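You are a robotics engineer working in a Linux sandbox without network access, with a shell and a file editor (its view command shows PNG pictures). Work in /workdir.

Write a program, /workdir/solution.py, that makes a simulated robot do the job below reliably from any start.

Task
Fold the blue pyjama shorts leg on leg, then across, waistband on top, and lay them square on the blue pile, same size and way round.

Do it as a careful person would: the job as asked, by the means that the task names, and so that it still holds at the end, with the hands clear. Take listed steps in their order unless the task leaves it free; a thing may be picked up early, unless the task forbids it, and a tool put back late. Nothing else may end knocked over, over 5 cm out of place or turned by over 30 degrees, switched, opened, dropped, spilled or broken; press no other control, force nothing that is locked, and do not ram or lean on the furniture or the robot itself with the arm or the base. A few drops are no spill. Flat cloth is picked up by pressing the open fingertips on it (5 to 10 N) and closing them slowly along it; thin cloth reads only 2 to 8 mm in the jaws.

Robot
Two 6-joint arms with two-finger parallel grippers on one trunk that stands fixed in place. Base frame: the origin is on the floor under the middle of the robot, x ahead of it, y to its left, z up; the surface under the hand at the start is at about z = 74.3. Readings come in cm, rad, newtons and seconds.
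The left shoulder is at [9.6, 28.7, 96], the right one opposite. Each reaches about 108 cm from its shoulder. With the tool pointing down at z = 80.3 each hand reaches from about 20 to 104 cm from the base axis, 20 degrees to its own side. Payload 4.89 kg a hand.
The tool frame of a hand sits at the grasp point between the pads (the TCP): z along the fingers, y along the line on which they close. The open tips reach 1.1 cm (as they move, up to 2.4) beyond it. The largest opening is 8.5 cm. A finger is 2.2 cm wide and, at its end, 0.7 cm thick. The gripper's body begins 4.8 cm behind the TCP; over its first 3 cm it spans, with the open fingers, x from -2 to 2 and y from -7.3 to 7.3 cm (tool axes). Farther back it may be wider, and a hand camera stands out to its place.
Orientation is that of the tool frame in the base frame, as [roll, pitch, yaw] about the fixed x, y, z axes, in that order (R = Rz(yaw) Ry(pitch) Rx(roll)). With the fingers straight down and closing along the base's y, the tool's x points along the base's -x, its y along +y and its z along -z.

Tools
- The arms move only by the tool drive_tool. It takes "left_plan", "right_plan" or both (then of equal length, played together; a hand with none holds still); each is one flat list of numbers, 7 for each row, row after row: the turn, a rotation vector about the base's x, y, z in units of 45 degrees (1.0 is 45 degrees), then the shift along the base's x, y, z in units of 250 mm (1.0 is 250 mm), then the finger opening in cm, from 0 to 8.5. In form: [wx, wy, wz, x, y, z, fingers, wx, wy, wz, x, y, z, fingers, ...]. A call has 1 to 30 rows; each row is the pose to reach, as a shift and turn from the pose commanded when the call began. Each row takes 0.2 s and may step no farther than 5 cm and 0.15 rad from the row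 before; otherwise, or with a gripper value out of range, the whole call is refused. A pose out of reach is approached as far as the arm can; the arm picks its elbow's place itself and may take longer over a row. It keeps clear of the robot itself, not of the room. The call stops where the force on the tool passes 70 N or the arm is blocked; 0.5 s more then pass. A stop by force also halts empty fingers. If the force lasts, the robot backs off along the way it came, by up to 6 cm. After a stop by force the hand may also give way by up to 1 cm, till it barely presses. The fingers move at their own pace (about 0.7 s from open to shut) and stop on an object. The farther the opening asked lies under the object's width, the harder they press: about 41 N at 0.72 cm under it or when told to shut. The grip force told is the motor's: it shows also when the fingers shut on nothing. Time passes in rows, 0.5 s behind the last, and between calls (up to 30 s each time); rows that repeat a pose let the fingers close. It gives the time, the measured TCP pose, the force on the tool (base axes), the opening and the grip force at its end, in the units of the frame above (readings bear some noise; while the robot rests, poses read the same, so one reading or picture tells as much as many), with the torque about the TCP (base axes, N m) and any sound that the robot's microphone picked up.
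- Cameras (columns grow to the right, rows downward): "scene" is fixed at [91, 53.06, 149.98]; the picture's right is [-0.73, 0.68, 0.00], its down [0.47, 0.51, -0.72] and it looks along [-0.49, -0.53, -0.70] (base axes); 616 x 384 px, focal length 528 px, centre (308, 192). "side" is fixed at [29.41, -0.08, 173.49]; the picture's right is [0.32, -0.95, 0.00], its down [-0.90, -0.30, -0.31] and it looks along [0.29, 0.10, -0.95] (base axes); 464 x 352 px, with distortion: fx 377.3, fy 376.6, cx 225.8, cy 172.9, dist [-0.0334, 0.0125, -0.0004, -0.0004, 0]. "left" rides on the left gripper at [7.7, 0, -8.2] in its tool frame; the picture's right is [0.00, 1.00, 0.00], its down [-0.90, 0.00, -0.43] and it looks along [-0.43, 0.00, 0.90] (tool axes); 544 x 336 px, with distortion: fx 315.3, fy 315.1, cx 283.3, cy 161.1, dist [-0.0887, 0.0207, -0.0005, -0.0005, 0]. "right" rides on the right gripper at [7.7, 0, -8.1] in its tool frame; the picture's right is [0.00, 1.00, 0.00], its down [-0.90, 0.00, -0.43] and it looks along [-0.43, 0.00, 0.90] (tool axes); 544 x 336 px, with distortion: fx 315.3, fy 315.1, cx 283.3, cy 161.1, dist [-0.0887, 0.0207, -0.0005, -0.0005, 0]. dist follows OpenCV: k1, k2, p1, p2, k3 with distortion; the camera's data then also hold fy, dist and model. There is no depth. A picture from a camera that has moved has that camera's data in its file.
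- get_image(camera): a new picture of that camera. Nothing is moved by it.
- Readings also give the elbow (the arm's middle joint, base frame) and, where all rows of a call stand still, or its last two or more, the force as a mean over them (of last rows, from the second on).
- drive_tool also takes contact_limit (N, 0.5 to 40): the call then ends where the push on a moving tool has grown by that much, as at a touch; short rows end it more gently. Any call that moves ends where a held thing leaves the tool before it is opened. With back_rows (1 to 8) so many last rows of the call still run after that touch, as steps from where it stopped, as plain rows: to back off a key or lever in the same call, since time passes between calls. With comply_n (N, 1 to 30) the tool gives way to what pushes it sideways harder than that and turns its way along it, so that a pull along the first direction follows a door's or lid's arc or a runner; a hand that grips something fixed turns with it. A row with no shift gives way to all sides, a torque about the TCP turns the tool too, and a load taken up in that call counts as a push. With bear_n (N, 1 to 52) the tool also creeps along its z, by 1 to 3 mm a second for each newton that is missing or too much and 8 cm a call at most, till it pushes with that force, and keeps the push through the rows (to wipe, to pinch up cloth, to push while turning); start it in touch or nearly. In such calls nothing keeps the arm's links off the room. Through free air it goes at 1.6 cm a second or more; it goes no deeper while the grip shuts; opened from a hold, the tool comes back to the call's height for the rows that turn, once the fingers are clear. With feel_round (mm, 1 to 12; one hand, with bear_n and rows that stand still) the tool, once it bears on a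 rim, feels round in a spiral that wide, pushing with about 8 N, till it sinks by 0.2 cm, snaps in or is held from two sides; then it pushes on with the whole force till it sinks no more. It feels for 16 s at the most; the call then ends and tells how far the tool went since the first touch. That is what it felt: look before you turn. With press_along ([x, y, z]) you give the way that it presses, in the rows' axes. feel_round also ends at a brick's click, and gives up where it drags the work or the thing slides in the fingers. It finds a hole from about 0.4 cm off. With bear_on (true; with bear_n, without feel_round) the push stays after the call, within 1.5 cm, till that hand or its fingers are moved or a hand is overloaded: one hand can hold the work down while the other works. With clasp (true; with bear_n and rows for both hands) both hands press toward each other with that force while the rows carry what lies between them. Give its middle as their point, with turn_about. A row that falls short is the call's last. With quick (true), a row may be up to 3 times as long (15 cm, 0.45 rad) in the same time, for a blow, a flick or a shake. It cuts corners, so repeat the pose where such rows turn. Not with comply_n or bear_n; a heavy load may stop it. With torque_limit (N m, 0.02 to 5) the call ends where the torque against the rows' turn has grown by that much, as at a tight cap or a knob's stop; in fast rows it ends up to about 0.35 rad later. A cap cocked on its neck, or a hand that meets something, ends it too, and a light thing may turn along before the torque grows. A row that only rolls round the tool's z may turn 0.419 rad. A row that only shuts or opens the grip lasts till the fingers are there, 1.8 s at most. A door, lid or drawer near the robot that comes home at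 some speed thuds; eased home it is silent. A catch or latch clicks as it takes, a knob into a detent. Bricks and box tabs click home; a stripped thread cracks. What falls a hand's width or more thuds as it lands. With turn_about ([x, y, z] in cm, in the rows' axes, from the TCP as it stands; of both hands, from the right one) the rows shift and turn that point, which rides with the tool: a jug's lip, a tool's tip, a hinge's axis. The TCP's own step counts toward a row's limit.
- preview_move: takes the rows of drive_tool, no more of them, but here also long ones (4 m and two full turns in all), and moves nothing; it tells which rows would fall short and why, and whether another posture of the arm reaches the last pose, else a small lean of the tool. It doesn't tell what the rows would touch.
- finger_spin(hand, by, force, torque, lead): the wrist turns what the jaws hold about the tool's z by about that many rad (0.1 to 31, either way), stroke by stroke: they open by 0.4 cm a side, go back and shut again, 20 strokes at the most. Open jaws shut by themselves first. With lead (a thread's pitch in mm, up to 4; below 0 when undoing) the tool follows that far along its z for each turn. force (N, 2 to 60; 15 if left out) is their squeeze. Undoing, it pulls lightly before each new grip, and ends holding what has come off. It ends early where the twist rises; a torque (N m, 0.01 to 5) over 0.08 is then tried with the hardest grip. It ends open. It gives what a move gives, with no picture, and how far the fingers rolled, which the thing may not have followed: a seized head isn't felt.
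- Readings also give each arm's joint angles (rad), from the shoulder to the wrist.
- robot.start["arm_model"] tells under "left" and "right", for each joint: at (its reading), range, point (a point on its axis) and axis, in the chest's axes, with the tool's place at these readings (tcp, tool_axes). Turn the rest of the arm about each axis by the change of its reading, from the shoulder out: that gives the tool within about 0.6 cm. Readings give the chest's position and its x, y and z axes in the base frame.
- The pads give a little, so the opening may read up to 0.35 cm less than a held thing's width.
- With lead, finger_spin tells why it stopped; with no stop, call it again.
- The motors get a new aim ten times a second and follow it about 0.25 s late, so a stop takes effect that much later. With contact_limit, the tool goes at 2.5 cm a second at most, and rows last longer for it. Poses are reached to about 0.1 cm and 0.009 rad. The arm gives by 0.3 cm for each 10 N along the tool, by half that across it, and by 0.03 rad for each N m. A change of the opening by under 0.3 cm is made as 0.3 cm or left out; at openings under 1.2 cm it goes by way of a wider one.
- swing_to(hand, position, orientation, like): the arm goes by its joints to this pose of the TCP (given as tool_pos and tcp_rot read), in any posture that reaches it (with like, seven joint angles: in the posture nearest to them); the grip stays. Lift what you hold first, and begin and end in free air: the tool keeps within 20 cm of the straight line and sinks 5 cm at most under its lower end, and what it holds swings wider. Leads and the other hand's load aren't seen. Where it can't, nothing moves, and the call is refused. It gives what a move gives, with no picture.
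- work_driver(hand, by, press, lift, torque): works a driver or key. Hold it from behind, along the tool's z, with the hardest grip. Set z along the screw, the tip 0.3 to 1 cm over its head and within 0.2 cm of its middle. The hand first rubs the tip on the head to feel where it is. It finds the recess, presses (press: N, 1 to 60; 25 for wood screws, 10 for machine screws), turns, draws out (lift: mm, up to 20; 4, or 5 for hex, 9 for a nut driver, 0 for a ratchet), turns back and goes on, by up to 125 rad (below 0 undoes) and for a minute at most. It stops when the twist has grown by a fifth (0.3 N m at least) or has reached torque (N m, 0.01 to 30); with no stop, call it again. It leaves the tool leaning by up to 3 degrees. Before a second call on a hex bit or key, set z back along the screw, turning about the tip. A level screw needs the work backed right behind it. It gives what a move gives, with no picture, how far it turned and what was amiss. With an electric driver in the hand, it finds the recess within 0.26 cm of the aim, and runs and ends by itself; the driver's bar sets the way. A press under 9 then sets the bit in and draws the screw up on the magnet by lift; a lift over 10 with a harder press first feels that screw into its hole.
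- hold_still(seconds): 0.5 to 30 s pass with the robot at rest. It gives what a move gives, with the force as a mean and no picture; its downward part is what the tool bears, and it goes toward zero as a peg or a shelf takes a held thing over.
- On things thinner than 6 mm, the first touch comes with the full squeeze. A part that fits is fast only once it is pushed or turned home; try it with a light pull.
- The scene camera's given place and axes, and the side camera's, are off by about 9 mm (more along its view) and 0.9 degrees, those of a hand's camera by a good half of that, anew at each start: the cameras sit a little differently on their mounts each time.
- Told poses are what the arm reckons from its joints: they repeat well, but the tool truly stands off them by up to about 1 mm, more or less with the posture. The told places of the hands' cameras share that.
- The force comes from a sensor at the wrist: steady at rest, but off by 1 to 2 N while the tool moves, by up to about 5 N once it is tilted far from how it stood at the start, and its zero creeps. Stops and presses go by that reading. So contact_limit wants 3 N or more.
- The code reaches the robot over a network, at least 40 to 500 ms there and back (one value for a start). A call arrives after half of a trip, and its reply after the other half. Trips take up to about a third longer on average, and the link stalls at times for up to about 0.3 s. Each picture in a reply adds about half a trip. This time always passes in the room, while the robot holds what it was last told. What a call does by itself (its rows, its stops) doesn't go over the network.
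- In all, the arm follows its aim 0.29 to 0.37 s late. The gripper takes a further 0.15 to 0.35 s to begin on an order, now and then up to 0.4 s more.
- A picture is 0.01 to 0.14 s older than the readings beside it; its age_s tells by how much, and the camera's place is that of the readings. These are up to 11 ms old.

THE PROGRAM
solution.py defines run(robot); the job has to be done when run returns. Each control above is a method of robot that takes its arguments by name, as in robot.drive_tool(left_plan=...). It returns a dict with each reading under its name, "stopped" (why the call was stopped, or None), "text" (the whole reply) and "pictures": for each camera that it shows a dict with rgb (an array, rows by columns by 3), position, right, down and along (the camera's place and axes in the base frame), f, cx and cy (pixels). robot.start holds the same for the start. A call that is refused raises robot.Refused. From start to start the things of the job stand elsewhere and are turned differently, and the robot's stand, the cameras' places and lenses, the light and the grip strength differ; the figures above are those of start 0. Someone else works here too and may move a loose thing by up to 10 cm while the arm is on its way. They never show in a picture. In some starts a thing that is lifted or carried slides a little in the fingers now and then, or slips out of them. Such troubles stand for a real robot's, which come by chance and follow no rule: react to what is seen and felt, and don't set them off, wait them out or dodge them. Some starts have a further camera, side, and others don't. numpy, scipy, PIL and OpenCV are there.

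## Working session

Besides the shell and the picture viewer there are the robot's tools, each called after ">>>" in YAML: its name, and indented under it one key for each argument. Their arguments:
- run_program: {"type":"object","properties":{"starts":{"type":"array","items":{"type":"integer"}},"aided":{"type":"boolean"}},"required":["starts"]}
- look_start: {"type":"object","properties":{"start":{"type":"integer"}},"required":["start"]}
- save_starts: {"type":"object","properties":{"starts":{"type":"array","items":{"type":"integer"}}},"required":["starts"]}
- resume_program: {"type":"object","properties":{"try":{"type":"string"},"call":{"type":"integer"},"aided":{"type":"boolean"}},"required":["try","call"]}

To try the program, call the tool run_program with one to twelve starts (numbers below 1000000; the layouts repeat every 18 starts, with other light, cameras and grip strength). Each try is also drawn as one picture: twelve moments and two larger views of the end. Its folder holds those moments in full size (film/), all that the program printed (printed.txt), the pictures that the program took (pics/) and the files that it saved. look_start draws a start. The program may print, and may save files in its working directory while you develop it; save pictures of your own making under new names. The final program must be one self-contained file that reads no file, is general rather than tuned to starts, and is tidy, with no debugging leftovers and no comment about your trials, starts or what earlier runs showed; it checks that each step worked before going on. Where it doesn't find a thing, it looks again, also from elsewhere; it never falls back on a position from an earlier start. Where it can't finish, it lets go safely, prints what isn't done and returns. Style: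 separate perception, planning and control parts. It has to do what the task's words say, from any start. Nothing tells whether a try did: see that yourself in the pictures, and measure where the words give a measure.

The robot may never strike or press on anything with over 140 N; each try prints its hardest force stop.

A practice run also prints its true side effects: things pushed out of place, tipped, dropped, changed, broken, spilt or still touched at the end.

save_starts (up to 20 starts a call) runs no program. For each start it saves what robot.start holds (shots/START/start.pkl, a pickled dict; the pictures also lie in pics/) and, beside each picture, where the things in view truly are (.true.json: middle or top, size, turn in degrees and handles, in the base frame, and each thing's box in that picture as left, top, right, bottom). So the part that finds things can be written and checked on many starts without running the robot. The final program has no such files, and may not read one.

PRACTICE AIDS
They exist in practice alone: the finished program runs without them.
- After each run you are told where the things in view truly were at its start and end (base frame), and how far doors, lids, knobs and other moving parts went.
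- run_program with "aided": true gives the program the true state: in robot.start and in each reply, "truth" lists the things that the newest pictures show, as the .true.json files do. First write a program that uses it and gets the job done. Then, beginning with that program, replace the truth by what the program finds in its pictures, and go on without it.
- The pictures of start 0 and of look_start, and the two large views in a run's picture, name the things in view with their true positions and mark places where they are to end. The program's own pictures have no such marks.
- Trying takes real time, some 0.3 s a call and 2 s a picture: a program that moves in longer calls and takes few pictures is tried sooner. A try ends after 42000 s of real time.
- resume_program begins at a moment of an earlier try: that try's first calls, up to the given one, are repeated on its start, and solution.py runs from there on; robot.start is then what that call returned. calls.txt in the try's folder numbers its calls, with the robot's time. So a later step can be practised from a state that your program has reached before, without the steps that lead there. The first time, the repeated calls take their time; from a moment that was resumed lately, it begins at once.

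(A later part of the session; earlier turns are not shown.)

```bash
cd /workdir/dev && cat src/3_planning.py src/4_control.py
```

```text
# ======================================================================================
# Planning
# ======================================================================================

MAX_STRETCH = 79.0
MAX_ROLL = 168.0


def interpolate(start, moves, step):
    """Rows of poses for each hand that takes part, through a series of moves."""
    hands = [hand for hand in HANDS if any(hand in move for move in moves)]
    rows = {hand: [start[hand]] for hand in hands}
    for move in moves:
        legs = {hand: (rows[hand][-1], move.get(hand, rows[hand][-1])) for hand in hands}
        count = 1
        for a, b in legs.values():
            turn = np.linalg.norm((b - a)[YAW:GAP])
            travel = distance(tool_frame(a)[0], tool_frame(b)[0])
            count = max(count, int(np.ceil(max(travel / step, turn / 7.5))))
        for hand, (a, b) in legs.items():
            rows[hand].extend(np.linspace(a, b, count + 1)[1:])
    return {hand: np.array(poses[1:]) for hand, poses in rows.items()}


def within_reach(hand, wanted, limit=MAX_STRETCH):
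    """The pose, with the fingers leant away from the shoulder as far as the reach demands."""
    options = np.tile(wanted, (41, 1))
    options[:, LEAN] += np.outer(np.arange(41) * 2, unit(wanted[XY] - ARM_BASE[hand][XY]))
    stretch = Posture(hand, options).stretch
    return options[np.argmax(stretch <= max(limit, stretch.min()))]


def viewpoint(xy, z, yaw, tilt, lean=(0, 0)):
    """The pose that has the camera at a place, looking `tilt` ahead of straight down."""
    aimed = pose(xy, z, yaw, (tilt - 25.6) * toward(yaw) + lean, OPEN)
    tcp, axes = tool_frame(aimed)
    aimed[TIP] += aimed[TIP] - (tcp + axes @ CAMERA)
    return aimed


def drawn_in(hand, poses, limit=MAX_STRETCH):
    """The poses, moved together toward the shoulder until all are in reach."""
    poses = np.array(poses)
    while Posture(hand, poses).stretch.max() > limit:
        poses[..., XY] += unit(ARM_BASE[hand][XY] - np.atleast_2d(poses)[0, XY])
    return poses


def plan_overview(z):
    """Moves that show the cameras the table from its front edge to its far left corner."""
    return [{hand: viewpoint((46, 27 * SIDE[hand]), z + 63, yaw, tilt) for hand, yaw in zip(HANDS, yaws)}
            for yaws, tilt in (((38, 58), 64), ((0, 0), 38), ((0, 0), 5))]


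def plan_calibration(targets, z):
    """Groups of moves; within a group each camera turns about its own eye, above its target."""
    groups = []
    for height, aims in ((38, ((-85, 25), (-85, 0), (85, 0), (85, 25))), (25, ((85, 0), (-85, 0)))):
        poses = {}
        for hand, xy in targets.items():
            out = arm_bearing(hand, xy)
            poses[hand] = drawn_in(hand, [viewpoint(xy, z + height, out + yaw, 10, lean * toward(out))
                                          for yaw, lean in aims])
        groups.append([dict(zip(poses, both)) for both in zip(*poses.values())])
    return groups


@dataclass
class Table:
    """The room that there is to work in."""
    z: float
    front: Frame            # on the front edge, level with the left end of the pile
    depth: float
    plants: np.ndarray

    def margin(self, start, moves):
        """The least room (cm) left by a series of moves: to the reach, the other arm and the room."""
        rows = interpolate(start, [{**start, **moves[0]}, *moves[1:]], 6)
        left, right = arms = [Posture(hand, rows[hand]) for hand in HANDS]
        apart = distance(left.balls[:, :, None], right.balls[:, None]) - left.radii[:, None] - right.radii
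        margins = [apart.min() - 3]
        for arm in arms:
            margins += [MAX_STRETCH + 2 - arm.stretch.max(), (MAX_ROLL - np.abs(arm.roll).max()) / 5,
                        (arm.balls[..., Z] - arm.radii).min() - self.z - 0.5,
                        self.depth - 2 - (self.front.local(arm.balls[..., XY])[..., 0] + arm.radii).max()]
            if len(self.plants):
                beside = cKDTree(self.plants).query(arm.balls[..., XY])[0] - 6
                margins.append((np.maximum(beside, arm.balls[..., Z] - self.z - 55) - arm.radii).min())
        return min(margins)

    def choose(self, start, options):
        """The first series of moves that has room."""
        for moves in options:
            if self.margin(start, moves) >= 0:
                return moves
        raise Setback("the arms have no room for the next move")

    def at(self, hand, a, b, height, yaw, gap=0.0):
        """A pose `a` beyond the front edge and `b` left of the pile, leant as the reach demands."""
        return within_reach(hand, pose(self.front.world((a, b)), self.z + height,
                                       self.front.heading + yaw, gap=gap))

    def above(self, hand, xy, height=42, yaw=0):
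        """A pose from which a hand's camera looks down on a place."""
        yaw += self.front.heading
        wanted = viewpoint(xy - 0.25 * height * toward(yaw), self.z + height, yaw, 22)
        return within_reach(hand, drawn_in(hand, wanted, MAX_STRETCH + 6))


def plan_grasps(table, start, wanted):
    """A move to hover over the wanted pinches, and the pinches, as little leant and turned as may be."""
    changes = sorted(product((0, 180), (0, 10, 20, 30, -10, -20), (0, 15, -15, 30, -30)),
                     key=lambda change: np.abs(change) @ (0.15, 1, 1.5))
    options = []
    for hand, p in wanted.items():
        yaws = [wrap(p[YAW] + flip + twist, arm_bearing(hand, p[XY])) for flip, _, twist in changes]
        poses = np.array([pose(p[XY], p[Z] + 0.02 * abs(lean), yaw, lean * toward(yaw), p[GAP])
                          for yaw, (_, lean, _) in zip(yaws, changes)])
        arm = Posture(hand, poses)
        usable = np.flatnonzero((arm.stretch < MAX_STRETCH + 1) & (np.abs(arm.roll) < MAX_ROLL - 10))
        options.append([(rank, poses[rank]) for rank in usable[:12]])
    choices = (dict(zip(wanted, (p for _, p in ranked)))
               for ranked in sorted(product(*options), key=lambda ranked: sum(r for r, _ in ranked)))
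    return table.choose(start, ([{hand: within_reach(hand, shifted(p, up=12, gap=OPEN))
                                  for hand, p in grasps.items()}, grasps] for grasps in choices))


def plan_line(table, middle, turn, span, height, yaw=60):
    """Both hands level, on a line that is turned by `turn` against the table's front edge."""
    return {hand: table.at(hand, *(middle + SIDE[hand] * span / 2 * toward(turn + 90)),
                           height, turn - SIDE[hand] * yaw) for hand in HANDS}


# ======================================================================================
# Control
# ======================================================================================

class Arms:
    """Drives the hands through poses, and reads their senses."""

    def __init__(self, robot):
        self.robot = robot
        self.reading = robot.start
        self.gap = {hand: OPEN for hand in HANDS}
        self.mount = {hand: np.zeros(6) for hand in HANDS}
        self.holding = set()

    def _tool(self, hand):
        return (np.array(self.reading[f"{hand}_tool_pos"], float),
                Rotation.from_euler("xyz", self.reading[f"{hand}_tcp_rot"]).as_matrix())

    @property
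    def poses(self):
        return {hand: pose_of_tool(hand, *self._tool(hand), self.gap[hand]) for hand in HANDS}

    @property
    def span(self):
        return distance(*(p[TIP] for p in self.poses.values()))

    def push(self, hand):
        return self.reading[f"{hand}_contact_force"][Z]

    def thickness(self, hand):
        return self.reading[f"{hand}_opening"]

    def look(self, hand):
        picture = self.robot.get_image(camera=hand)["pictures"][hand]
        return View(picture, hand, self.poses, self.mount[hand])

    def _drive(self, rows, **options):
        plans = {}
        for hand, poses in rows.items():
            (tcp, axes), (tcps, all_axes) = self._tool(hand), tool_frame(poses)
            turns = Rotation.from_matrix(all_axes @ axes.T).as_rotvec(degrees=True)
            plans[f"{hand}_plan"] = np.c_[turns / 45, (tcps - tcp) / 25, poses[:, GAP]].ravel().tolist()
        try:
            self.reading = self.robot.drive_tool(**plans, **options)
        except self.robot.Refused as refusal:
            raise Setback(f"a move was refused: {refusal}") from refusal
        self.gap.update({hand: poses[-1, GAP] for hand, poses in rows.items()})

    def check_grips(self):
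        for hand in sorted(self.holding):
            if self.thickness(hand) < 0.05:
                raise Setback(f"there is no cloth in the {hand} hand")

    def move(self, *moves, step=4.5):
        """Pass through the moves (poses by hand), and make sure that the hands arrive."""
        rows = interpolate(self.poses, moves, step)
        count = len(next(iter(rows.values())))
        wide_turn = any(np.ptp(poses[:, YAW:GAP], axis=0).sum() > 165 for poses in rows.values())
        for part in np.array_split(np.arange(count), np.ceil(count / (20 if wide_turn else 30))):
            self._drive({hand: poses[part] for hand, poses in rows.items()})
            self.check_grips()
            for hand, poses in rows.items():
                miss = self.poses[hand] - poses[part[-1]]
                if np.linalg.norm(miss[TIP]) > 1.5:
                    raise Setback(f"the {hand} hand fell short ({self.reading['stopped']})")

    def feel(self, move, force=3.5):
        """Move slowly until something resists; tell whether it did."""
        self._drive({hand: poses[:30] for hand, poses in interpolate(self.poses, [move], 0.5).items()},
                    contact_limit=force)
        return bool(self.reading["stopped"])

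    def touch(self, hand, lowest):
        """Lower the fingertips on to a surface, and return its height."""
        rest = self.push(hand)
        here = self.poses[hand]
        if not self.feel({hand: shifted(here, up=lowest - here[Z])}):
            raise Setback(f"the {hand} hand felt no surface")
        return self.poses[hand][Z], self.push(hand) - rest

    def pinch(self, grasps, clearance=1.8, force=6.0):
        """Press the open fingertips on the cloth at these poses, and close them along it."""
        self.move({hand: shifted(p, up=clearance + 3) for hand, p in grasps.items()},
                  {hand: shifted(p, up=clearance) for hand, p in grasps.items()}, step=3.5)
        pushes = {hand: self.touch(hand, p[Z] - 0.8)[1] for hand, p in grasps.items()}
        rows = {}
        for hand, p in grasps.items():
            gaps = [*np.linspace(p[GAP], 1.5, 4), 0, 0, 0]
            rows[hand] = np.array([shifted(self.poses[hand], up=0.03 * (pushes[hand] - force), gap=gap)
                                   for gap in gaps])
            rows[hand][1::2, YAW] += 0.8    # rows that only close the fingers would wait for them
        self._drive(rows)
        self.move({hand: shifted(self.poses[hand], up=0.5, gap=0) for hand in grasps}, step=0.25)
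        self.holding |= set(grasps)
        self.check_grips()

    def tighten(self, longest, slack):
        """Draw the hands apart until the cloth between them is taut, then ease it."""
        left, right = self.poses.values()
        way = unit(left[XY] - right[XY])

        def apart(by):
            return {hand: shifted(p, SIDE[hand] * way * by / 2) for hand, p in self.poses.items()}

        if longest > self.span + 0.5 and self.feel(apart(longest - self.span), force=3):
            self.move(apart(-slack))
        self.check_grips()

    def release(self, ways, gap=2.5):
        """Open the fingers a little, slide them off the cloth along these bearings, and lift them."""
        self.holding -= set(ways)
        self.move({hand: shifted(self.poses[hand], gap=gap) for hand in ways})
        here = self.poses
        self.move(*({hand: within_reach(hand, shifted(here[hand], out * toward(way), up))
                     for hand, way in ways.items()} for out, up in ((1.5, 0.3), (3, 1), (3.5, 4), (3, 11))))
```

```bash
cd /workdir/dev && cat src/5_task.py tail.py e7.py mk.py
```

```text
# ======================================================================================
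# The job
# ======================================================================================

ROUGH_TABLE_Z = 74.3
PILE_HEIGHT = 3.0


class Job:
    def __init__(self, robot):
        self.arms = Arms(robot)
        self.table = None
        self.pile = None

    # ---- looking

    def go(self, *moves, step=4.5):
        self.arms.move(*self.table.choose(self.arms.poses, [moves]), step=step)

    def survey(self):
        """Find the table, the pile and the shorts, and calibrate the hand cameras."""
        arms, z, views = self.arms, ROUGH_TABLE_Z, []
        for move in plan_overview(z):
            arms.move(move)
            views += [arms.look(hand) for hand in HANDS]
        patches = find_patches(views[2:], z + 2, (70, 0), (55, 85))[:2]
        if len(patches) < 2:
            raise Setback("the shorts and the pile are not both in view")
        pile, heap = sorted(patches, key=lambda patch: fit_outline(FOLDED, patch)[1])
        front, depth = find_table_edges(views[2:], z, (pile.middle + heap.middle) / 2)
        front.origin = front.world((0, front.local(pile.edge)[:, 1].max()))
        self.table = table = Table(z, front, depth, find_plants(views, z, front, depth))

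        bare = 14, front.local(heap.edge)[:, 1].max() + 16
        self.go({"left": table.at("left", *bare, 9, -45, 5)})
        self.go({"left": table.at("left", *bare, 3, -45, 5)}, step=2)
        height, push = arms.touch("left", z - 4)
        table.z = height + 0.03 * push
        self.go({"left": table.at("left", *bare, 20, -60, OPEN)})

        groups = {hand: [] for hand in HANDS}
        for moves in plan_calibration({"left": heap.middle, "right": pile.middle}, table.z):
            views = []
            for move in moves:
                self.go(move)
                views += [arms.look(hand) for hand in HANDS]
            for hand in HANDS:
                groups[hand].append([view for view in views if view.hand == hand])
        for hand in HANDS:
            arms.mount[hand] = estimate_mount(groups[hand], table.z + PILE_HEIGHT)
        pile = find_patches(groups["right"][0], table.z + PILE_HEIGHT, pile.middle, (25, 25))[0]
        self.pile = fit_outline(FOLDED, pile)[0]
        return self.shorts_in(groups["left"][0], heap.middle, 25)

    def shorts_in(self, views, middle, radius):
        centre = FOLDED.mean(0)
        pile = self.pile.world(FOLDED + 2.5 * unit(FOLDED - centre))
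        patches = find_patches(views, self.table.z + 0.5, middle, (radius, radius), without=pile)
        if not patches:
            raise Setback("the shorts are not in view")
        return patches[0]

    def see(self, places, height=42, yaw=0):
        """The shorts, as seen from above these places (by hand, in the table's frame)."""
        places = {hand: self.table.front.world(place) for hand, place in places.items()}
        self.go({hand: self.table.above(hand, xy, height, yaw) for hand, xy in places.items()})
        return self.shorts_in([self.arms.look(hand) for hand in places],
                              np.mean(list(places.values()), axis=0), 50)

    # ---- handling

    def take(self, corners, inset=2.2, gap=5.0):
        """Pinch corners that lie on the table, after a second look from close by."""
        def plan():
            return plan_grasps(self.table, self.arms.poses,
                               {hand: pose(corner.inset(inset), self.table.z, corner.inward, gap=gap)
                                for hand, corner in corners.items()})

        self.arms.move(plan()[0])
        corners = {hand: self.shorts_in([self.arms.look(hand)], corner.tip, 20)
                   .corner(corner.inward + 180, corner.tip) for hand, corner in corners.items()}
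        log("take", corners)
        self.arms.pinch(plan()[1])

    def put_down(self, hand):
        """Let go of what a hand holds, close above the table."""
        here = self.arms.poses[hand]
        if here[Z] > self.table.z + 8:
            self.go({hand: within_reach(hand, pose(here[XY], self.table.z + 6, here[YAW]))})
        self.arms.release({hand: self.arms.poses[hand][YAW] + 180})

    def hold_up(self, middle, turn, height, longest, slack=1.0):
        """Lift the shorts between both hands and draw them wide; returns the hands' span."""
        span = min(self.arms.span - 1, longest)
        self.go(plan_line(self.table, middle, turn, span, height))
        self.arms.tighten(longest, slack)
        log("span", span, self.arms.span)
        return self.arms.span

    def take_lowest(self, heap):
        """Hang the shorts from the left hand, and take the end that trails with the right."""
        table, arms = self.table, self.arms
        spot = heap.middle + np.array([4, 6]) @ table.front.axes
        hover, grasp = plan_grasps(table, arms.poses,
                                   {"left": pose(spot, table.z, table.front.heading, gap=4)})
        arms.move(hover)
        arms.look("left")
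        arms.move({"left": shifted(hover["left"], up=-2, gap=4)})
        arms.pinch(grasp, clearance=4.5, force=4)
        self.go({"left": table.at("left", 18, 16, 60, 0), "right": table.at("right", 12, -18, 25, 60, OPEN)})
        self.go({"left": table.at("left", 18, 50, 28, -30)}, step=3.5)
        shorts = self.see({"right": (18, 20)}, height=34, yaw=80)
        self.take({"right": shorts.corner(table.front.heading - 90)})

    def take_apex(self):
        """Lay the shorts down from a taut line; the left hand changes to the corner that trails."""
        table = self.table
        span = self.hold_up((7, 34), 0, 50, 68)
        self.go(plan_line(table, (38, 34), 0, span, 14))
        self.put_down("left")
        shorts = self.see({"left": (16, 30)})
        self.take({"left": shorts.corner(table.front.heading + 180)})

    def take_waist(self):
        """Held by both hems, the shorts lay their waistband flat; the right hand changes to its end."""
        table = self.table
        span = self.hold_up((37, 26), -15, 47, 55)
        self.go(plan_line(table, (13, 33), -15, span, 21))
        self.put_down("right")
        shorts = self.see({"right": (32, 20)}, height=38, yaw=70)
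        near, far = (shorts.corner(table.front.heading - 15 + side * 50) for side in (-1, 1))
        log("waist", near, far, distance(near.tip, far.tip))
        if not 33 < distance(near.tip, far.tip) < 43:
            raise Setback("the waistband does not lie flat")
        self.take({"right": near})

    def pair_legs(self, tilt=0):
        """Held by one side seam: lay the other leg down, and bring this leg's corners on to its corners."""
        table, arms = self.table, self.arms
        span = self.hold_up((6, 46), -14, 52, 48, 0.5)
        hang = plan_line(table, (6, 46), -14, np.sqrt(span ** 2 - tilt ** 2), 58 - tilt / 5)
        self.go({hand: within_reach(hand, shifted(p, up=SIDE[hand] * tilt / 2)) for hand, p in hang.items()})
        length = np.sqrt(span ** 2 - 10 ** 2)
        self.go({"left": table.at("left", 36, 10 + length, 27, -70), "right": table.at("right", 36, 10, 17, 70)},
                {"left": table.at("left", 20, 10 + length, 18, -75), "right": table.at("right", 26, 10, 12, 75)},
                step=3.5)
        corners = {}
        for hand in HANDS:
            shorts = self.shorts_in([arms.look(hand)], arms.poses[hand][XY], 30)
            corners[hand] = shorts.corner(table.front.heading + 180 - SIDE[hand] * 40)
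        log("pair", corners, distance(*(c.tip for c in corners.values())))
        down = {hand: pose(c.inset(2.2), table.z + 1.2, wrap(c.inward)) for hand, c in corners.items()}
        excess = max(0, distance(down["left"][XY], down["right"][XY]) - span)
        way = unit(down["left"][XY] - down["right"][XY])
        down = {hand: shifted(p, -SIDE[hand] * way * excess / 2) for hand, p in down.items()}
        self.go({hand: shifted(p, 1.5 * table.front.axes[0], 4) for hand, p in down.items()}, down, step=2.5)
        arms.release({hand: p[YAW] + 180 for hand, p in down.items()})
        return corners

    def smooth(self, corners):
        """Lift both legs by their side seams, so that they hang smooth, and draw them on to the table."""
        table, arms = self.table, self.arms
        self.take(corners, inset=2.8, gap=6)
        span = self.hold_up((24, 31), 20, 30, 47, 0.3)
        self.go(plan_line(table, (38, 34), 20, span, 27, yaw=45), step=3)
        self.go(plan_line(table, (16, 27), 20, span, 3, yaw=45), plan_line(table, (14, 26), 20, span, 1, yaw=45),
                step=3)
        arms.release({hand: p[YAW] + 180 for hand, p in arms.poses.items()})

    def see_halved(self):
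        shorts = self.see({"left": (22, 42), "right": (28, 12)})
        frame, error = fit_outline(HALVED, shorts, [self.table.front.heading - 90])
        log("halved", shorts.area, shorts.whole, frame, error)
        return shorts, frame, error

    def fold_on_pile(self, shorts, frame, line=26.5, end=24.0):
        """Lift the halved shorts by the line of the cross fold, and draw them on to the pile."""
        table, arms, pile = self.table, self.arms, self.pile
        local = frame.local(shorts.points)
        across = local[np.abs(local[:, 0] + line) < 1.5, 1]
        held = {"left": across.max() - 2.2, "right": across.min() + 2.2}
        hover, grasps = plan_grasps(table, arms.poses, {
            hand: pose(frame.world((-line, side)), table.z, frame.heading + 90, gap=6)
            for hand, side in held.items()})
        log("cross", held, grasps)
        arms.move(hover)
        arms.pinch(grasps, clearance=2.5)
        source = Frame(frame.world((-line, 0)), frame.heading)

        def hands(at, height, lean=0, splay=10):
            return {hand: within_reach(hand, pose(
                at.world((0, side)), table.z + PILE_HEIGHT + height,
                grasps[hand][YAW] + wrap(at.heading - frame.heading),
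                np.array([lean, -SIDE[hand] * splay]) @ at.axes), 80.5) for hand, side in held.items()}

        def carry(ahead, first):
            return [hands(Frame(source.origin + u * (pile.world((ahead, 0)) - source.origin),
                                source.heading + u * wrap(pile.heading - source.heading)), 30)
                    for u in np.linspace(first, 1, 5)]

        arms.move(*table.choose(arms.poses, (carry(*option) for option in product(range(2, -10, -1), (0, 0.2, 0.4)))),
                  step=3.5)
        self.go(hands(Frame(pile.world((-end, 0)), pile.heading), 1.8, 30, 5), step=2.5)
        arms.look("right")
        arms.release({hand: pile.heading + 180 for hand in HANDS})


# ---- dev wrapper
import pickle, time, traceback, inspect, builtins
def log(*a):
    with open("log.txt", "a") as f: builtins.print(*a, file=f)
np.set_printoptions(precision=2, suppress=True, linewidth=200)
class Spy:
    def __init__(s, robot): s.r = robot; s.start = robot.start; s.Refused = robot.Refused; s.n = 0; s.t0 = time.time(); s.truth = None; s.job = None; s.tag = ""; s.note(robot.start)
    def where(s): return "/".join(f.function for f in inspect.stack(0)[::-1] if f.filename == inspect.stack(0)[0].filename and f.function not in ("run", "where", "_drive", "drive_tool", "get_image", "look", "go", "<module>"))
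    def note(s, r):
        for t in r.get("truth") or []:
            if "lies_open" in t: s.truth = t
    def drive_tool(s, **kw):
        r = s.r.drive_tool(**kw); s.n += 1
        n = len(kw.get("left_plan", kw.get("right_plan"))) // 7
        log(f"{s.n} t={r['t']:.0f} {s.tag}:{s.where()} n={n}", *(f"| {h[0]} {np.array(r[h+'_tool_pos'])} F{np.array(r[h+'_contact_force'])} w{r[h+'_opening']} g{r[h+'_gripper_force']}" for h in HANDS if h + "_plan" in kw), "STOP " + r["stopped"][:70] if r["stopped"] else "")
        with open("text.txt", "a") as f: f.write(f"--- {s.n}\n{r['text']}\n")
        return r
    def get_image(s, camera):
        r = s.r.get_image(camera=camera); s.n += 1; s.note(r); j = s.job
        d = dict(r, where=s.where(), poses=j.arms.poses, mount=j.arms.mount.get(camera))
        pickle.dump(d, open(f"r{s.n:03d}_{camera}_{s.tag or s.where().split('/')[-1]}.pkl", "wb")); return r
    def __getattr__(s, k): s.n += 1; return getattr(s.r, k)
def run(robot):
    spy = Spy(robot)
    try: go(spy)
    except Exception as e: log(traceback.format_exc()); builtins.print(repr(e)[:200])
    log("real", time.time() - spy.t0)
def go(spy):
    j = spy.job = Job(spy); arms = j.arms
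    k = int(np.argmin(abs(np.array(SIG) - spy.start["pictures"]["scene"]["position"][0]))); tilt = (0, 10, -10)[k % 3]; log("variant", k, tilt)
    def tag(t): spy.tag = t
    old = arms.tighten
    def tighten(*a): old(*a); spy.get_image("scene")
    arms.tighten = tighten
    tag("survey"); heap = j.survey(); log(j.table.z, j.table.front, j.table.depth, len(j.table.plants), j.table.plants.mean(0), j.pile)
    for attempt in range(2):
        try:
            tag("lowest"); j.take_lowest(heap)
            tag("apex1"); j.take_apex()
            tag("waist"); j.take_waist()
            break
        except Setback as e:
            log("SETBACK", e)
            if attempt: raise
            for h in sorted(arms.holding): j.put_down(h)
            tag("find"); heap = j.see({"left": (22, 42), "right": (28, 12)})
    tag("apex2"); j.take_apex()
    tag("pair"); c = j.pair_legs(tilt)
    tag("paired"); j.see_halved()
    tag("smooth1"); j.smooth(c)
    tag("half1"); s, f, e = j.see_halved()
    if k % 2:
        tag("smooth2"); j.smooth({"left": s.corner(f.heading - 135), "right": s.corner(f.heading - 40)})
        tag("half2"); s, f, e = j.see_halved()
    tag("cross"); j.fold_on_pile(s, f)
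    tag("end"); c = j.pile.world((-13.5, -15))
    for yaw in (90, -60):
        j.go({"left": j.table.at("left", 10, 35, 25, 0, OPEN), "right": within_reach("right", viewpoint(c, j.table.z + 40, yaw, 5))}); arms.look("right")
# mk.py exp.py starts... -> solution.py
import sys,glob,pickle
sig=[float(pickle.load(open(f'/workdir/shots/{s}/start.pkl','rb'))['pictures']['scene']['position'][0]) for s in sys.argv[2:]]
src=''.join(open(f).read() for f in sorted(glob.glob('/workdir/dev/src/[1-5]*.py')))
open('/workdir/solution.py','w').write(src+open('/workdir/dev/tail.py').read()+f'SIG={sig}\n'+open('/workdir/dev/'+sys.argv[1]).read())
```

```bash
cd /workdir && cut -c1-260 runs/009_start0/log.txt | tail -n 150
```

```text
variant 0 0
1 t=3 survey:survey/move n=10 | l [ 54.71  33.86 135.72] F[ 3.4 -0.2 -2.2] w8.51 g0.1 | r [ 51.94 -17.55 135.65] F[-0.2  1.6 -1.8] w8.51 g0.0 
4 t=6 survey:survey/move n=9 | l [ 55.31  27.01 130.92] F[ 1.1 -0.7 -0.7] w8.51 g0.1 | r [ 55.23 -26.98 130.95] F[-0.2  0.6 -0.4] w8.51 g0.1 
7 t=8 survey:survey/move n=5 | l [ 50.37  27.01 126.92] F[-0.1  0.7  0.5] w8.51 g0.0 | r [ 50.38 -26.95 126.95] F[-0.6 -0.7  0.2] w8.51 g0.0 
10 t=11 survey:survey/move n=11 | l [44.29 44.34 85.36] F[ 0.5 -0.4  0.4] w5.04 g0.0 
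11 t=13 survey:survey/move n=3 | l [44.33 44.35 79.34] F[ 1.2 -0.6  0.9] w5.04 g0.1 
12 t=15 survey:survey/touch/feel n=14 | l [44.38 44.38 76.39] F[ 0.9 -0.5  0.6] w5.04 g0.0 STOP stopped in row 8 (left hand): the force on the tool changed by as much
13 t=16 survey:survey/move n=5 | l [44.22 44.26 95.37] F[ 0.4  0.5 -1.1] w8.51 g0.0 
14 t=20 survey:survey/move n=13 | l [ 50.59   7.12 103.33] F[ 2.7 -0.9 -1. ] w8.51 g0.1 | r [ 59.26 -29.35 103.38] F[ 0.3  1.2 -1. ] w8.51 g0.0 
17 t=22 survey:survey/move n=4 | l [ 46.94   8.48 102.39] F[ 2.1  0.2 -0.5] w8.51 g0.1 | r [ 55.39 -29.41 102.39] F[ 0.2  0.4 -0.6] w8.51 g0.0 
20 t=25 survey:survey/move n=12 | l [ 48.57  13.32 102.39] F[ 0.8 -0.1  0.4] w8.51 g0.0 | r [ 55.02 -24.29 102.33] F[-0.7 -0.1  0.3] w8.51 g0.0 
21 t=28 survey:survey/move n=12 | l [ 50.36  18.24 102.38] F[-0.3 -1.6 -0.1] w8.51 g0.0 | r [ 54.49 -19.15 102.37] F[-0.4 -0.5  0.5] w8.51 g0.0 
24 t=30 survey:survey/move n=4 | l [ 53.99  17.08 103.3 ] F[ 0.2 -1.  -0.3] w8.51 g0.2 | r [ 58.33 -18.76 103.39] F[-0.5  0.5  0. ] w8.51 g0.0 
27 t=32 survey:survey/move n=4 | l [50.28 18.32 89.34] F[ 0.5 -0.1  0.8] w8.51 g0.1 | r [ 54.6  -19.18  89.3 ] F[-0.3 -0.1  0.7] w8.51 g0.1 
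30 t=35 survey:survey/move n=12 | l [48.59 13.31 89.42] F[0.9 0.7 0. ] w8.51 g0.1 | r [ 55.01 -24.36  89.33] F[-0.2 -0.1 -0.1] w8.51 g0.0 
31 t=38 survey:survey/move n=12 | l [46.97  8.43 89.35] F[2.4 0.1 0.1] w8.51 g0.1 | r [ 55.45 -29.44  89.35] F[ 0.   0.6 -0.6] w8.51 g0.1 
74.30698863505374 Frame(origin=array([27.2 , -6.36]), heading=np.float64(-3.5)) 71.49941424916528 283 [93.81 65.6 ] Frame(origin=array([ 71.92, -14.65]), heading=np.float64(-14.770136896416279))
34 t=42 lowest:take_lowest/move n=14 | l [52.7  19.11 87.4 ] F[ 0.5 -1.  -0.5] w8.51 g0.0 
36 t=44 lowest:take_lowest/move n=1 | l [52.64 19.17 86.5 ] F[0.5 0.  0.5] w4.05 g0.0 
37 t=45 lowest:take_lowest/pinch/move n=2 | l [52.66 19.14 81.01] F[ 1.  -0.7  1.1] w4.05 g0.0 
38 t=48 lowest:take_lowest/pinch/touch/feel n=11 | l [52.73 19.16 78.29] F[0.7 0.5 2.3] w4.05 g0.0 STOP stopped in row 8 (left hand): the force on the tool changed by as much
39 t=50 lowest:take_lowest/pinch n=7 | l [52.72 19.11 78.4 ] F[ 1.6 -1.5  2.7] w0.37 g16.7 
40 t=51 lowest:take_lowest/pinch/move n=2 | l [52.71 19.1  78.76] F[ 1.1 -1.3  0.7] w0.32 g16.6 
41 t=55 lowest:take_lowest/move n=19 | l [ 46.16   8.53 136.72] F[ 0.8 -0.2 -2.9] w0.32 g16.5 | r [ 38.05 -25.06 100.43] F[-0.2 -0.1 -0.5] w8.51 g0.0 
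42 t=59 lowest:take_lowest/move n=14 | l [ 48.17  42.45 104.71] F[ 0.9 -0.4 -1.1] w0.32 g16.0 
43 t=61 lowest:take_lowest/see/move n=9 | r [46.06 11.27 99.6 ] F[-0.2  0.2  0.1] w8.51 g0.0 
45 t=63 lowest:take_lowest/take/move n=6 | r [51.08 23.32 87.39] F[-0.5  0.1  0. ] w8.51 g0.0 
take {'right': Corner(tip=array([52.19, 21.39]), inward=np.float64(117.40542907366228), angle=112.93634761800897)}
47 t=65 lowest:take_lowest/take/pinch/move n=3 | r [51.21 23.37 78.18] F[-0.3 -0.1 -0.3] w5.04 g0.1 
48 t=67 lowest:take_lowest/take/pinch/touch/feel n=6 | r [51.26 23.36 76.66] F[-0.3  0.1  1.7] w5.04 g0.0 STOP stopped in row 6 (right hand): the force on the tool changed by as muc
49 t=70 lowest:take_lowest/take/pinch n=7 | r [51.17 23.41 76.98] F[-0.9 -0.1  4.7] w0.39 g10.1 
50 t=71 lowest:take_lowest/take/pinch/move n=2 | r [51.22 23.38 77.29] F[-0.6  0.3  0.4] w0.37 g9.4 
51 t=74 apex1:take_apex/hold_up/move n=12 | l [ 37.24  43.4  126.67] F[ 0.5 -0.4 -2. ] w0.32 g16.0 | r [ 35.23  10.91 126.63] F[ 0.   0.6 -1. ] w0.37 g9.2 
52 t=77 apex1:take_apex/hold_up/tighten/tighten/feel n=30 | l [ 37.57  47.76 126.61] F[ 1.1 -0.7 -2.4] w0.32 g16.7 | r [ 35.     6.52 126.6 ] F[-0.1  1.7 -0.9] w0.37 g8.2 STOP stopped in row 11 (left hand): the force on the tool changed by as muc
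53 t=78 apex1:take_apex/hold_up/tighten/tighten/move n=1 | l [ 37.55  47.34 126.64] F[ 0.5 -1.3 -3. ] w0.32 g16.3 | r [ 35.03   6.94 126.7 ] F[-0.2  0.8 -0.7] w0.37 g8.8 
span 32.48397575992342 40.484332531851834
55 t=82 apex1:take_apex/move n=11 | l [68.4  45.42 90.7 ] F[ 0.4 -0.2 -0.4] w0.32 g16.0 | r [65.91  5.05 90.71] F[-0.2  0.9 -0.4] w0.37 g8.5 
56 t=83 apex1:take_apex/put_down/move n=2 | l [68.43 45.47 82.73] F[ 0.6 -0.7  0.4] w0.32 g16.3 
57 t=84 apex1:take_apex/put_down/release/move n=1 | l [68.43 45.47 82.73] F[0.7 0.1 0.4] w2.53 g0.1 
58 t=86 apex1:take_apex/put_down/release/move n=5 | l [67.05 48.23 93.7 ] F[ 0.7 -0.3  0.2] w2.53 g0.1 
59 t=88 apex1:take_apex/see/move n=9 | l [ 41.68  22.73 107.63] F[1.1 0.  0. ] w8.51 g0.1 
61 t=91 apex1:take_apex/take/move n=7 | l [39.5  44.66 87.43] F[ 1.3 -0.8  0.1] w8.51 g0.0 
take {'left': Corner(tip=array([37.27, 44.44]), inward=np.float64(0.4203491902006533), angle=113.06367157248248)}
63 t=92 apex1:take_apex/take/pinch/move n=3 | l [39.52 44.47 78.11] F[ 1.7 -0.5  0.2] w5.04 g0.0 
64 t=94 apex1:take_apex/take/pinch/touch/feel n=6 | l [39.53 44.5  76.64] F[ 0.9 -0.6  2.5] w5.04 g0.1 STOP stopped in row 6 (left hand): the force on the tool changed by as much
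65 t=97 apex1:take_apex/take/pinch n=7 | l [39.58 44.45 77.03] F[ 1.4 -0.7  7.5] w0.44 g21.3 
66 t=98 apex1:take_apex/take/pinch/move n=2 | l [39.53 44.4  77.29] F[ 1.7 -0.1  2.1] w0.37 g40.9 
67 t=102 waist:take_waist/hold_up/move n=13 | l [ 73.38  40.25 123.61] F[ 1.2 -0.6 -2.3] w0.37 g40.1 | r [ 58.14  -5.56 123.62] F[ 0.   0.6 -0.9] w0.37 g8.6 
68 t=104 waist:take_waist/hold_up/tighten/tighten/feel n=7 | l [ 74.46  43.47 123.67] F[ 0.8 -1.  -1.1] w0.37 g41.3 | r [ 57.04  -8.74 123.55] F[ 0.4  1.4 -1.4] w0.37 g8.8 
span 48.231123697740045 55.02424866034182
70 t=107 waist:take_waist/move n=9 | l [50.83 51.84 97.62] F[ 0.9 -0.6 -1. ] w0.37 g40.6 | r [33.48 -0.34 97.72] F[ 0.1  0.4 -0.6] w0.37 g8.6 
71 t=109 waist:take_waist/put_down/move n=4 | r [33.5  -0.37 82.68] F[-0.3  0.   0.1] w0.37 g8.3 
72 t=110 waist:take_waist/put_down/release/move n=1 | r [33.5  -0.37 82.66] F[-0.2 -0.1  0.5] w2.55 g0.1 
73 t=112 waist:take_waist/put_down/release/move n=5 | r [31.18 -2.32 93.72] F[-0.3  0.2 -0.4] w2.55 g0.0 
74 t=114 waist:take_waist/see/move n=8 | r [ 59.48   9.54 103.6 ] F[-0.2 -0.1 -0.1] w8.51 g0.1 
waist Corner(tip=array([62.03,  2.17]), inward=np.float64(118.14156026276407), angle=108.35268525696237) Corner(tip=array([73.22, 37.79]), inward=np.float64(-146.4559406346949), angle=104.27831871380985) 37.33191752812285
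76 t=117 waist:take_waist/take/move n=7 | r [60.96  4.08 87.38] F[-0.3  0.1  0.4] w8.51 g0.0 
take {'right': Corner(tip=array([61.73,  2.2 ]), inward=np.float64(115.52179271431942), angle=108.60733316590941)}
78 t=118 waist:take_waist/take/pinch/move n=3 | r [60.83  4.2  78.12] F[-0.2  0.5 -0.1] w5.04 g0.1 
79 t=120 waist:take_waist/take/pinch/touch/feel n=6 | r [60.86  4.19 76.72] F[-0.4  0.1  2.1] w5.04 g0.3 STOP stopped in row 6 (right hand): the force on the tool changed by as muc
80 t=122 waist:take_waist/take/pinch n=7 | r [60.88  4.21 77.03] F[-0.3 -0.3  5. ] w0.53 g16.7 
81 t=123 waist:take_waist/take/pinch/move n=2 | r [60.79  4.19 77.39] F[-0.5  0.3 -0.3] w0.48 g40.6 
82 t=126 apex2:take_apex/hold_up/move n=13 | l [ 37.8   52.92 126.65] F[-0.1 -0.6 -1.6] w0.37 g40.8 | r [ 34.68   1.38 126.57] F[ 0.1  1.1 -1.5] w0.48 g41.1 
83 t=129 apex2:take_apex/hold_up/tighten/tighten/feel n=17 | l [ 38.17  57.53 126.62] F[ 0.6 -2.3 -1.2] w0.37 g40.8 | r [ 34.44  -3.23 126.56] F[ 0.3  2.1 -1.3] w0.48 g40.9 STOP stopped in row 12 (left hand): the force on the tool changed by as muc
84 t=130 apex2:take_apex/hold_up/tighten/tighten/move n=1 | l [ 38.09  57.04 126.67] F[ 0.9 -2.2 -1.8] w0.37 g41.1 | r [ 34.44  -2.73 126.59] F[-0.1  1.7 -1.6] w0.48 g40.8 
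span 51.68052601350069 59.8797005002196
86 t=134 apex2:take_apex/move n=11 | l [69.06 55.18 90.75] F[ 1.  -1.1 -0.3] w0.37 g40.1 | r [65.39 -4.63 90.7 ] F[-0.3  1.  -0.9] w0.48 g41.3 
87 t=135 apex2:take_apex/put_down/move n=2 | l [69.   55.16 82.68] F[ 0.8 -0.8 -0.2] w0.37 g40.6 
88 t=138 apex2:take_apex/put_down/release/move n=1 | l [69.   55.17 82.67] F[ 0.8 -0.4 -0.1] w2.55 g0.2 
89 t=140 apex2:take_apex/put_down/release/move n=5 | l [67.64 57.82 93.68] F[ 1.3 -0.8 -0.4] w2.55 g0.0 
90 t=142 apex2:take_apex/see/move n=11 | l [ 41.68  22.86 107.57] F[ 0.9  1.  -0.2] w8.51 g0.1 
92 t=145 apex2:take_apex/take/move n=6 | l [40.94 12.71 87.47] F[ 1.2 -0.1  0.1] w8.51 g0.1 
take {'left': Corner(tip=array([38.9, 12.8]), inward=np.float64(3.576334374997458), angle=90.6546555851436)}
94 t=146 apex2:take_apex/take/pinch/move n=3 | l [41.11 12.93 78.12] F[ 0.3 -0.1  0.7] w5.04 g0.0 
95 t=148 apex2:take_apex/take/pinch/touch/feel n=6 | l [41.14 12.92 76.66] F[0.9 0.3 1.4] w5.04 g0.4 STOP stopped in row 6 (left hand): the force on the tool changed by as much
96 t=151 apex2:take_apex/take/pinch n=7 | l [41.19 12.93 76.97] F[ 0.5 -0.3  6.6] w0.37 g40.4 
97 t=152 apex2:take_apex/take/pinch/move n=2 | l [41.14 12.98 77.21] F[ 1.1 -0.4 -0.3] w0.37 g40.8 
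98 t=156 pair:pair_legs/hold_up/move n=15 | l [ 40.73  54.31 128.71] F[ 0.7 -0.3 -1.9] w0.32 g41.2 | r [ 31.04  23.66 128.61] F[ 0.   1.  -2.5] w0.48 g40.9 
99 t=159 pair:pair_legs/hold_up/tighten/tighten/feel n=17 | l [ 42.55  59.93 128.73] F[ 0.6 -2.3 -0.6] w0.32 g40.8 | r [ 29.31  18.14 128.6 ] F[ 0.6  2.1 -1.8] w0.48 g40.5 STOP stopped in row 15 (left hand): the force on the tool changed by as muc
100 t=160 pair:pair_legs/hold_up/tighten/tighten/move n=1 | l [ 42.48  59.69 128.68] F[ 1.3 -2.4 -1. ] w0.32 g40.7 | r [ 29.44  18.35 128.65] F[ 0.6  1.7 -1.8] w0.48 g40.6 
span 31.860818460277514 43.01213276243468
102 t=161 pair:pair_legs/move n=2 | l [ 42.38  59.66 134.65] F[ 0.8 -0.9 -1.1] w0.32 g40.7 | r [ 29.36  18.3  134.57] F[ 0.7  1.6 -2.2] w0.48 g41.0 
103 t=167 pair:pair_legs/move n=23 | l [50.38 44.19 94.74] F[ 1.1 -1.3 -0.3] w0.32 g40.8 | r [53.77  2.08 88.75] F[ 0.2  1.4 -0.3] w0.48 g40.1 
pair {'left': Corner(tip=array([39.61, 36.1 ]), inward=np.float64(-20.823619721660975), angle=114.33691111721764), 'right': Corner(tip=array([50.51,  1.99]), inward=np.float64(54.14495766009435), angle=117.9019818424761)} 35.806081952177486
106 t=170 pair:pair_legs/move n=10 | l [41.66 35.33 77.94] F[ 1.4 -0.4  1.6] w0.32 g40.8 | r [51.79  3.73 77.92] F[-0.2  0.2  1.2] w0.48 g40.7 
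107 t=171 pair:pair_legs/release/move n=1 | l [41.66 35.33 77.89] F[ 0.3 -0.3  0.6] w2.53 g0.0 | r [51.78  3.73 77.92] F[-0.3  0.3  0.1] w2.48 g0.1 
108 t=173 pair:pair_legs/release/move n=5 | l [38.87 36.37 88.89] F[ 0.7 -1.   0.2] w2.53 g0.1 | r [49.96  1.29 88.85] F[-0.3  0.3 -0.5] w2.48 g0.1 
109 t=175 paired:see_halved/see/move n=8 | l [ 48.4   34.38 107.64] F[ 0.9 -0.2 -0.3] w8.51 g0.0 | r [ 52.62   4.13 107.63] F[-0.1 -0.2  0.3] w8.51 g0.1 
halved 1000.4400000000002 True Frame(origin=array([69.7 , -0.83]), heading=np.float64(-84.08791247597554)) 1.3325477689965897
112 t=178 smooth1:smooth/take/move n=8 | l [42.23 35.15 87.39] F[ 0.2 -0.6 -0.2] w8.51 g0.2 | r [52.14  4.24 87.45] F[ 0.3  0.4 -0.1] w8.51 g0.0 
take {'left': Corner(tip=array([39.33, 36.86]), inward=np.float64(-19.051954563041477), angle=109.62592480169754), 'right': Corner(tip=array([50.56,  1.53]), inward=np.float64(54.87587955665032), angle=119.30254534168478)}
115 t=180 smooth1:smooth/take/pinch/move n=3 | l [41.97 35.89 78.03] F[ 1.1 -0.7  1.7] w6.05 g0.1 | r [52.15  3.8  77.97] F[ 0.2  0.6 -0.1] w6.05 g0.0 
116 t=181 smooth1:smooth/take/pinch/touch/feel n=6 | l [42.01 35.87 76.98] F[ 0.7 -0.2  2.6] w6.05 g0.8 STOP stopped in row 5 (left hand): the force on the tool changed by as much
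117 t=183 smooth1:smooth/take/pinch/touch/feel n=6 | r [52.16  3.81 76.53] F[-0.6  0.   2.3] w6.05 g0.7 STOP stopped in row 6 (right hand): the force on the tool changed by as muc
118 t=185 smooth1:smooth/take/pinch n=7 | l [42.06 35.85 77.53] F[ 0.5 -1.   4.9] w0.71 g15.5 | r [52.14  3.86 77.13] F[-1.4  1.8  4.5] w0.64 g13.8 
119 t=186 smooth1:smooth/take/pinch/move n=2 | l [41.99 35.89 77.88] F[ 0.8 -0.2  0.7] w0.53 g7.9 | r [52.15  3.8  77.35] F[-0.5  1.1  0.1] w0.6 g13.2 
120 t=188 smooth1:smooth/hold_up/move n=7 | l [ 48.38  38.74 106.66] F[ 0.5 -0.1 -0.8] w0.53 g6.8 | r [ 57.67   7.47 106.66] F[-0.1  0.6 -1.8] w0.6 g12.7 
121 t=190 smooth1:smooth/hold_up/tighten/tighten/feel n=15 | l [ 47.84  40.73 106.68] F[ 0.6 -1.5 -0.1] w0.48 g6.8 | r [ 58.29   5.49 106.69] F[-0.3  0.8 -1.4] w0.6 g12.4 STOP stopped in row 7 (left hand): the force on the tool changed by as much
122 t=191 smooth1:smooth/hold_up/tighten/tighten/move n=1 | l [ 47.84  40.57 106.67] F[ 0.9 -0.8 -0.3] w0.48 g6.7 | r [ 58.28   5.65 106.71] F[ 0.   0.9 -1.4] w0.6 g12.5 
span 32.65622304093434 36.440500728118174
124 t=193 smooth1:smooth/move n=5 | l [ 62.12  42.68 103.65] F[ 0.9 -1.9 -0.9] w0.53 g6.2 | r [ 72.29   7.73 103.66] F[-0.4  1.3 -1.6] w0.6 g12.2 
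125 t=197 smooth1:smooth/move n=14 | l [37.56 36.22 77.72] F[1.8 0.1 0.8] w0.48 g6.0 | r [48.03  1.31 77.75] F[0.6 1.3 1.1] w0.48 g41.3 
126 t=198 smooth1:smooth/release/move n=1 | l [37.56 36.22 77.72] F[1.3 0.  0.3] w2.48 g0.1 | r [48.    1.26 77.68] F[-0.1  0.5  0.3] w2.48 g0.1 
127 t=200 smooth1:smooth/release/move n=5 | l [34.83 37.68 88.75] F[ 0.9  0.6 -0.5] w2.48 g0.1 | r [46.53 -1.37 88.75] F[ 0.1  0.1 -0.7] w2.48 g0.1 
128 t=203 half1:see_halved/see/move n=9 | l [ 48.52  34.39 107.64] F[ 0.4 -0.5  1. ] w8.51 g0.1 | r [ 52.51   4.1  107.59] F[-0.3 -0.2 -0.7] w8.51 g0.0 
halved 1011.7600000000002 False Frame(origin=array([69.71, -3.98]), heading=np.float64(-85.8150148758212)) 1.5288395260738188
cross {'left': np.float64(0.34355126145658454), 'right': np.float64(-24.962395714803638)} {'left': array([68.12, 22.48, 74.31,  4.18,  0.  ,  0.  ,  6.  ]), 'right': array([42.88, 20.63, 74.51,  4.18,  9.97,  0.73,  6.  ])}
131 t=205 cross:fold_on_pile/move n=7 | l [68.05 22.45 87.31] F[ 0.  -0.3  0.5] w8.51 g0.1 | r [42.7  20.69 87.53] F[ 0.2  0.6 -0.2] w8.51 g0.0 
132 t=207 cross:fold_on_pile/pinch/move n=3 | l [68.16 22.56 78.75] F[0.6 0.2 0.7] w6.05 g0.0 | r [42.55 20.54 78.89] F[0.1 0.4 0.1] w6.05 g0.0 
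133 t=209 cross:fold_on_pile/pinch/touch/feel n=7 | l [68.21 22.5  76.56] F[ 0.3 -0.7  2.9] w6.05 g0.8 STOP stopped in row 7 (left hand): the force on the tool changed by as much
134 t=211 cross:fold_on_pile/pinch/touch/feel n=7 | r [42.6  20.56 76.55] F[0.3 0.6 1.9] w6.05 g0.9 STOP stopped in row 7 (right hand): the force on the tool changed by as muc
135 t=213 cross:fold_on_pile/pinch n=7 | l [68.19 22.51 77.18] F[ 0.5 -0.7  5.4] w0.44 g9.6 | r [42.51 20.56 77.09] F[0.9 0.6 4. ] w0.39 g15.3 
136 t=214 cross:fold_on_pile/pinch/move n=2 | l [68.13 22.52 77.44] F[ 0.7 -0.2  0.1] w0.44 g8.1 | r [42.44 20.56 77.39] F[0.2 1.2 0.1] w0.37 g40.4 
137 t=221 cross:fold_on_pile/move n=30 | l [ 73.77 -14.22 109.54] F[ 0.3 -0.6 -1.7] w0.37 g6.4 | r [ 67.41 -39.72 109.64] F[ 0.   1.1 -1. ] w0.37 g40.8 
138 t=224 cross:fold_on_pile/move n=16 | l [47.76 -7.69 81.22] F[ 2.9 -1.  -0.5] w0.39 g6.3 | r [ 42.91 -33.08  83.04] F[ 0.4  1.1 -0.3] w0.37 g40.6 
Traceback (most recent call last):
  File "solution.py", line 880, in run
    try: go(spy)
         ~~^^^^^
  File "solution.py", line 911, in go
    tag("cross"); j.fold_on_pile(s, f)
                  ~~~~~~~~~~~~~~^^^^^^
  File "solution.py", line 851, in fold_on_pile
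    self.go(hands(Frame(pile.world((-end, 0)), pile.heading), 1.8, 30, 5), step=2.5)
    ~~~~~~~^^^^^^^^^^^^^^^^^^^^^^^^^^^^^^^^^^^^^^^^^^^^^^^^^^^^^^^^^^^^^^^^^^^^^^^^^
  File "solution.py", line 666, in go
    self.arms.move(*self.table.choose(self.arms.poses, [moves]), step=step)
    ~~~~~~~~~~~~~~^^^^^^^^^^^^^^^^^^^^^^^^^^^^^^^^^^^^^^^^^^^^^^^^^^^^^^^^^
  File "solution.py", line 596, in move
    raise Setback(f"the {hand} hand fell short ({self.reading['stopped']})")
<run_path>.Setback: the right hand fell short (None)

real 2298.838468313217
```

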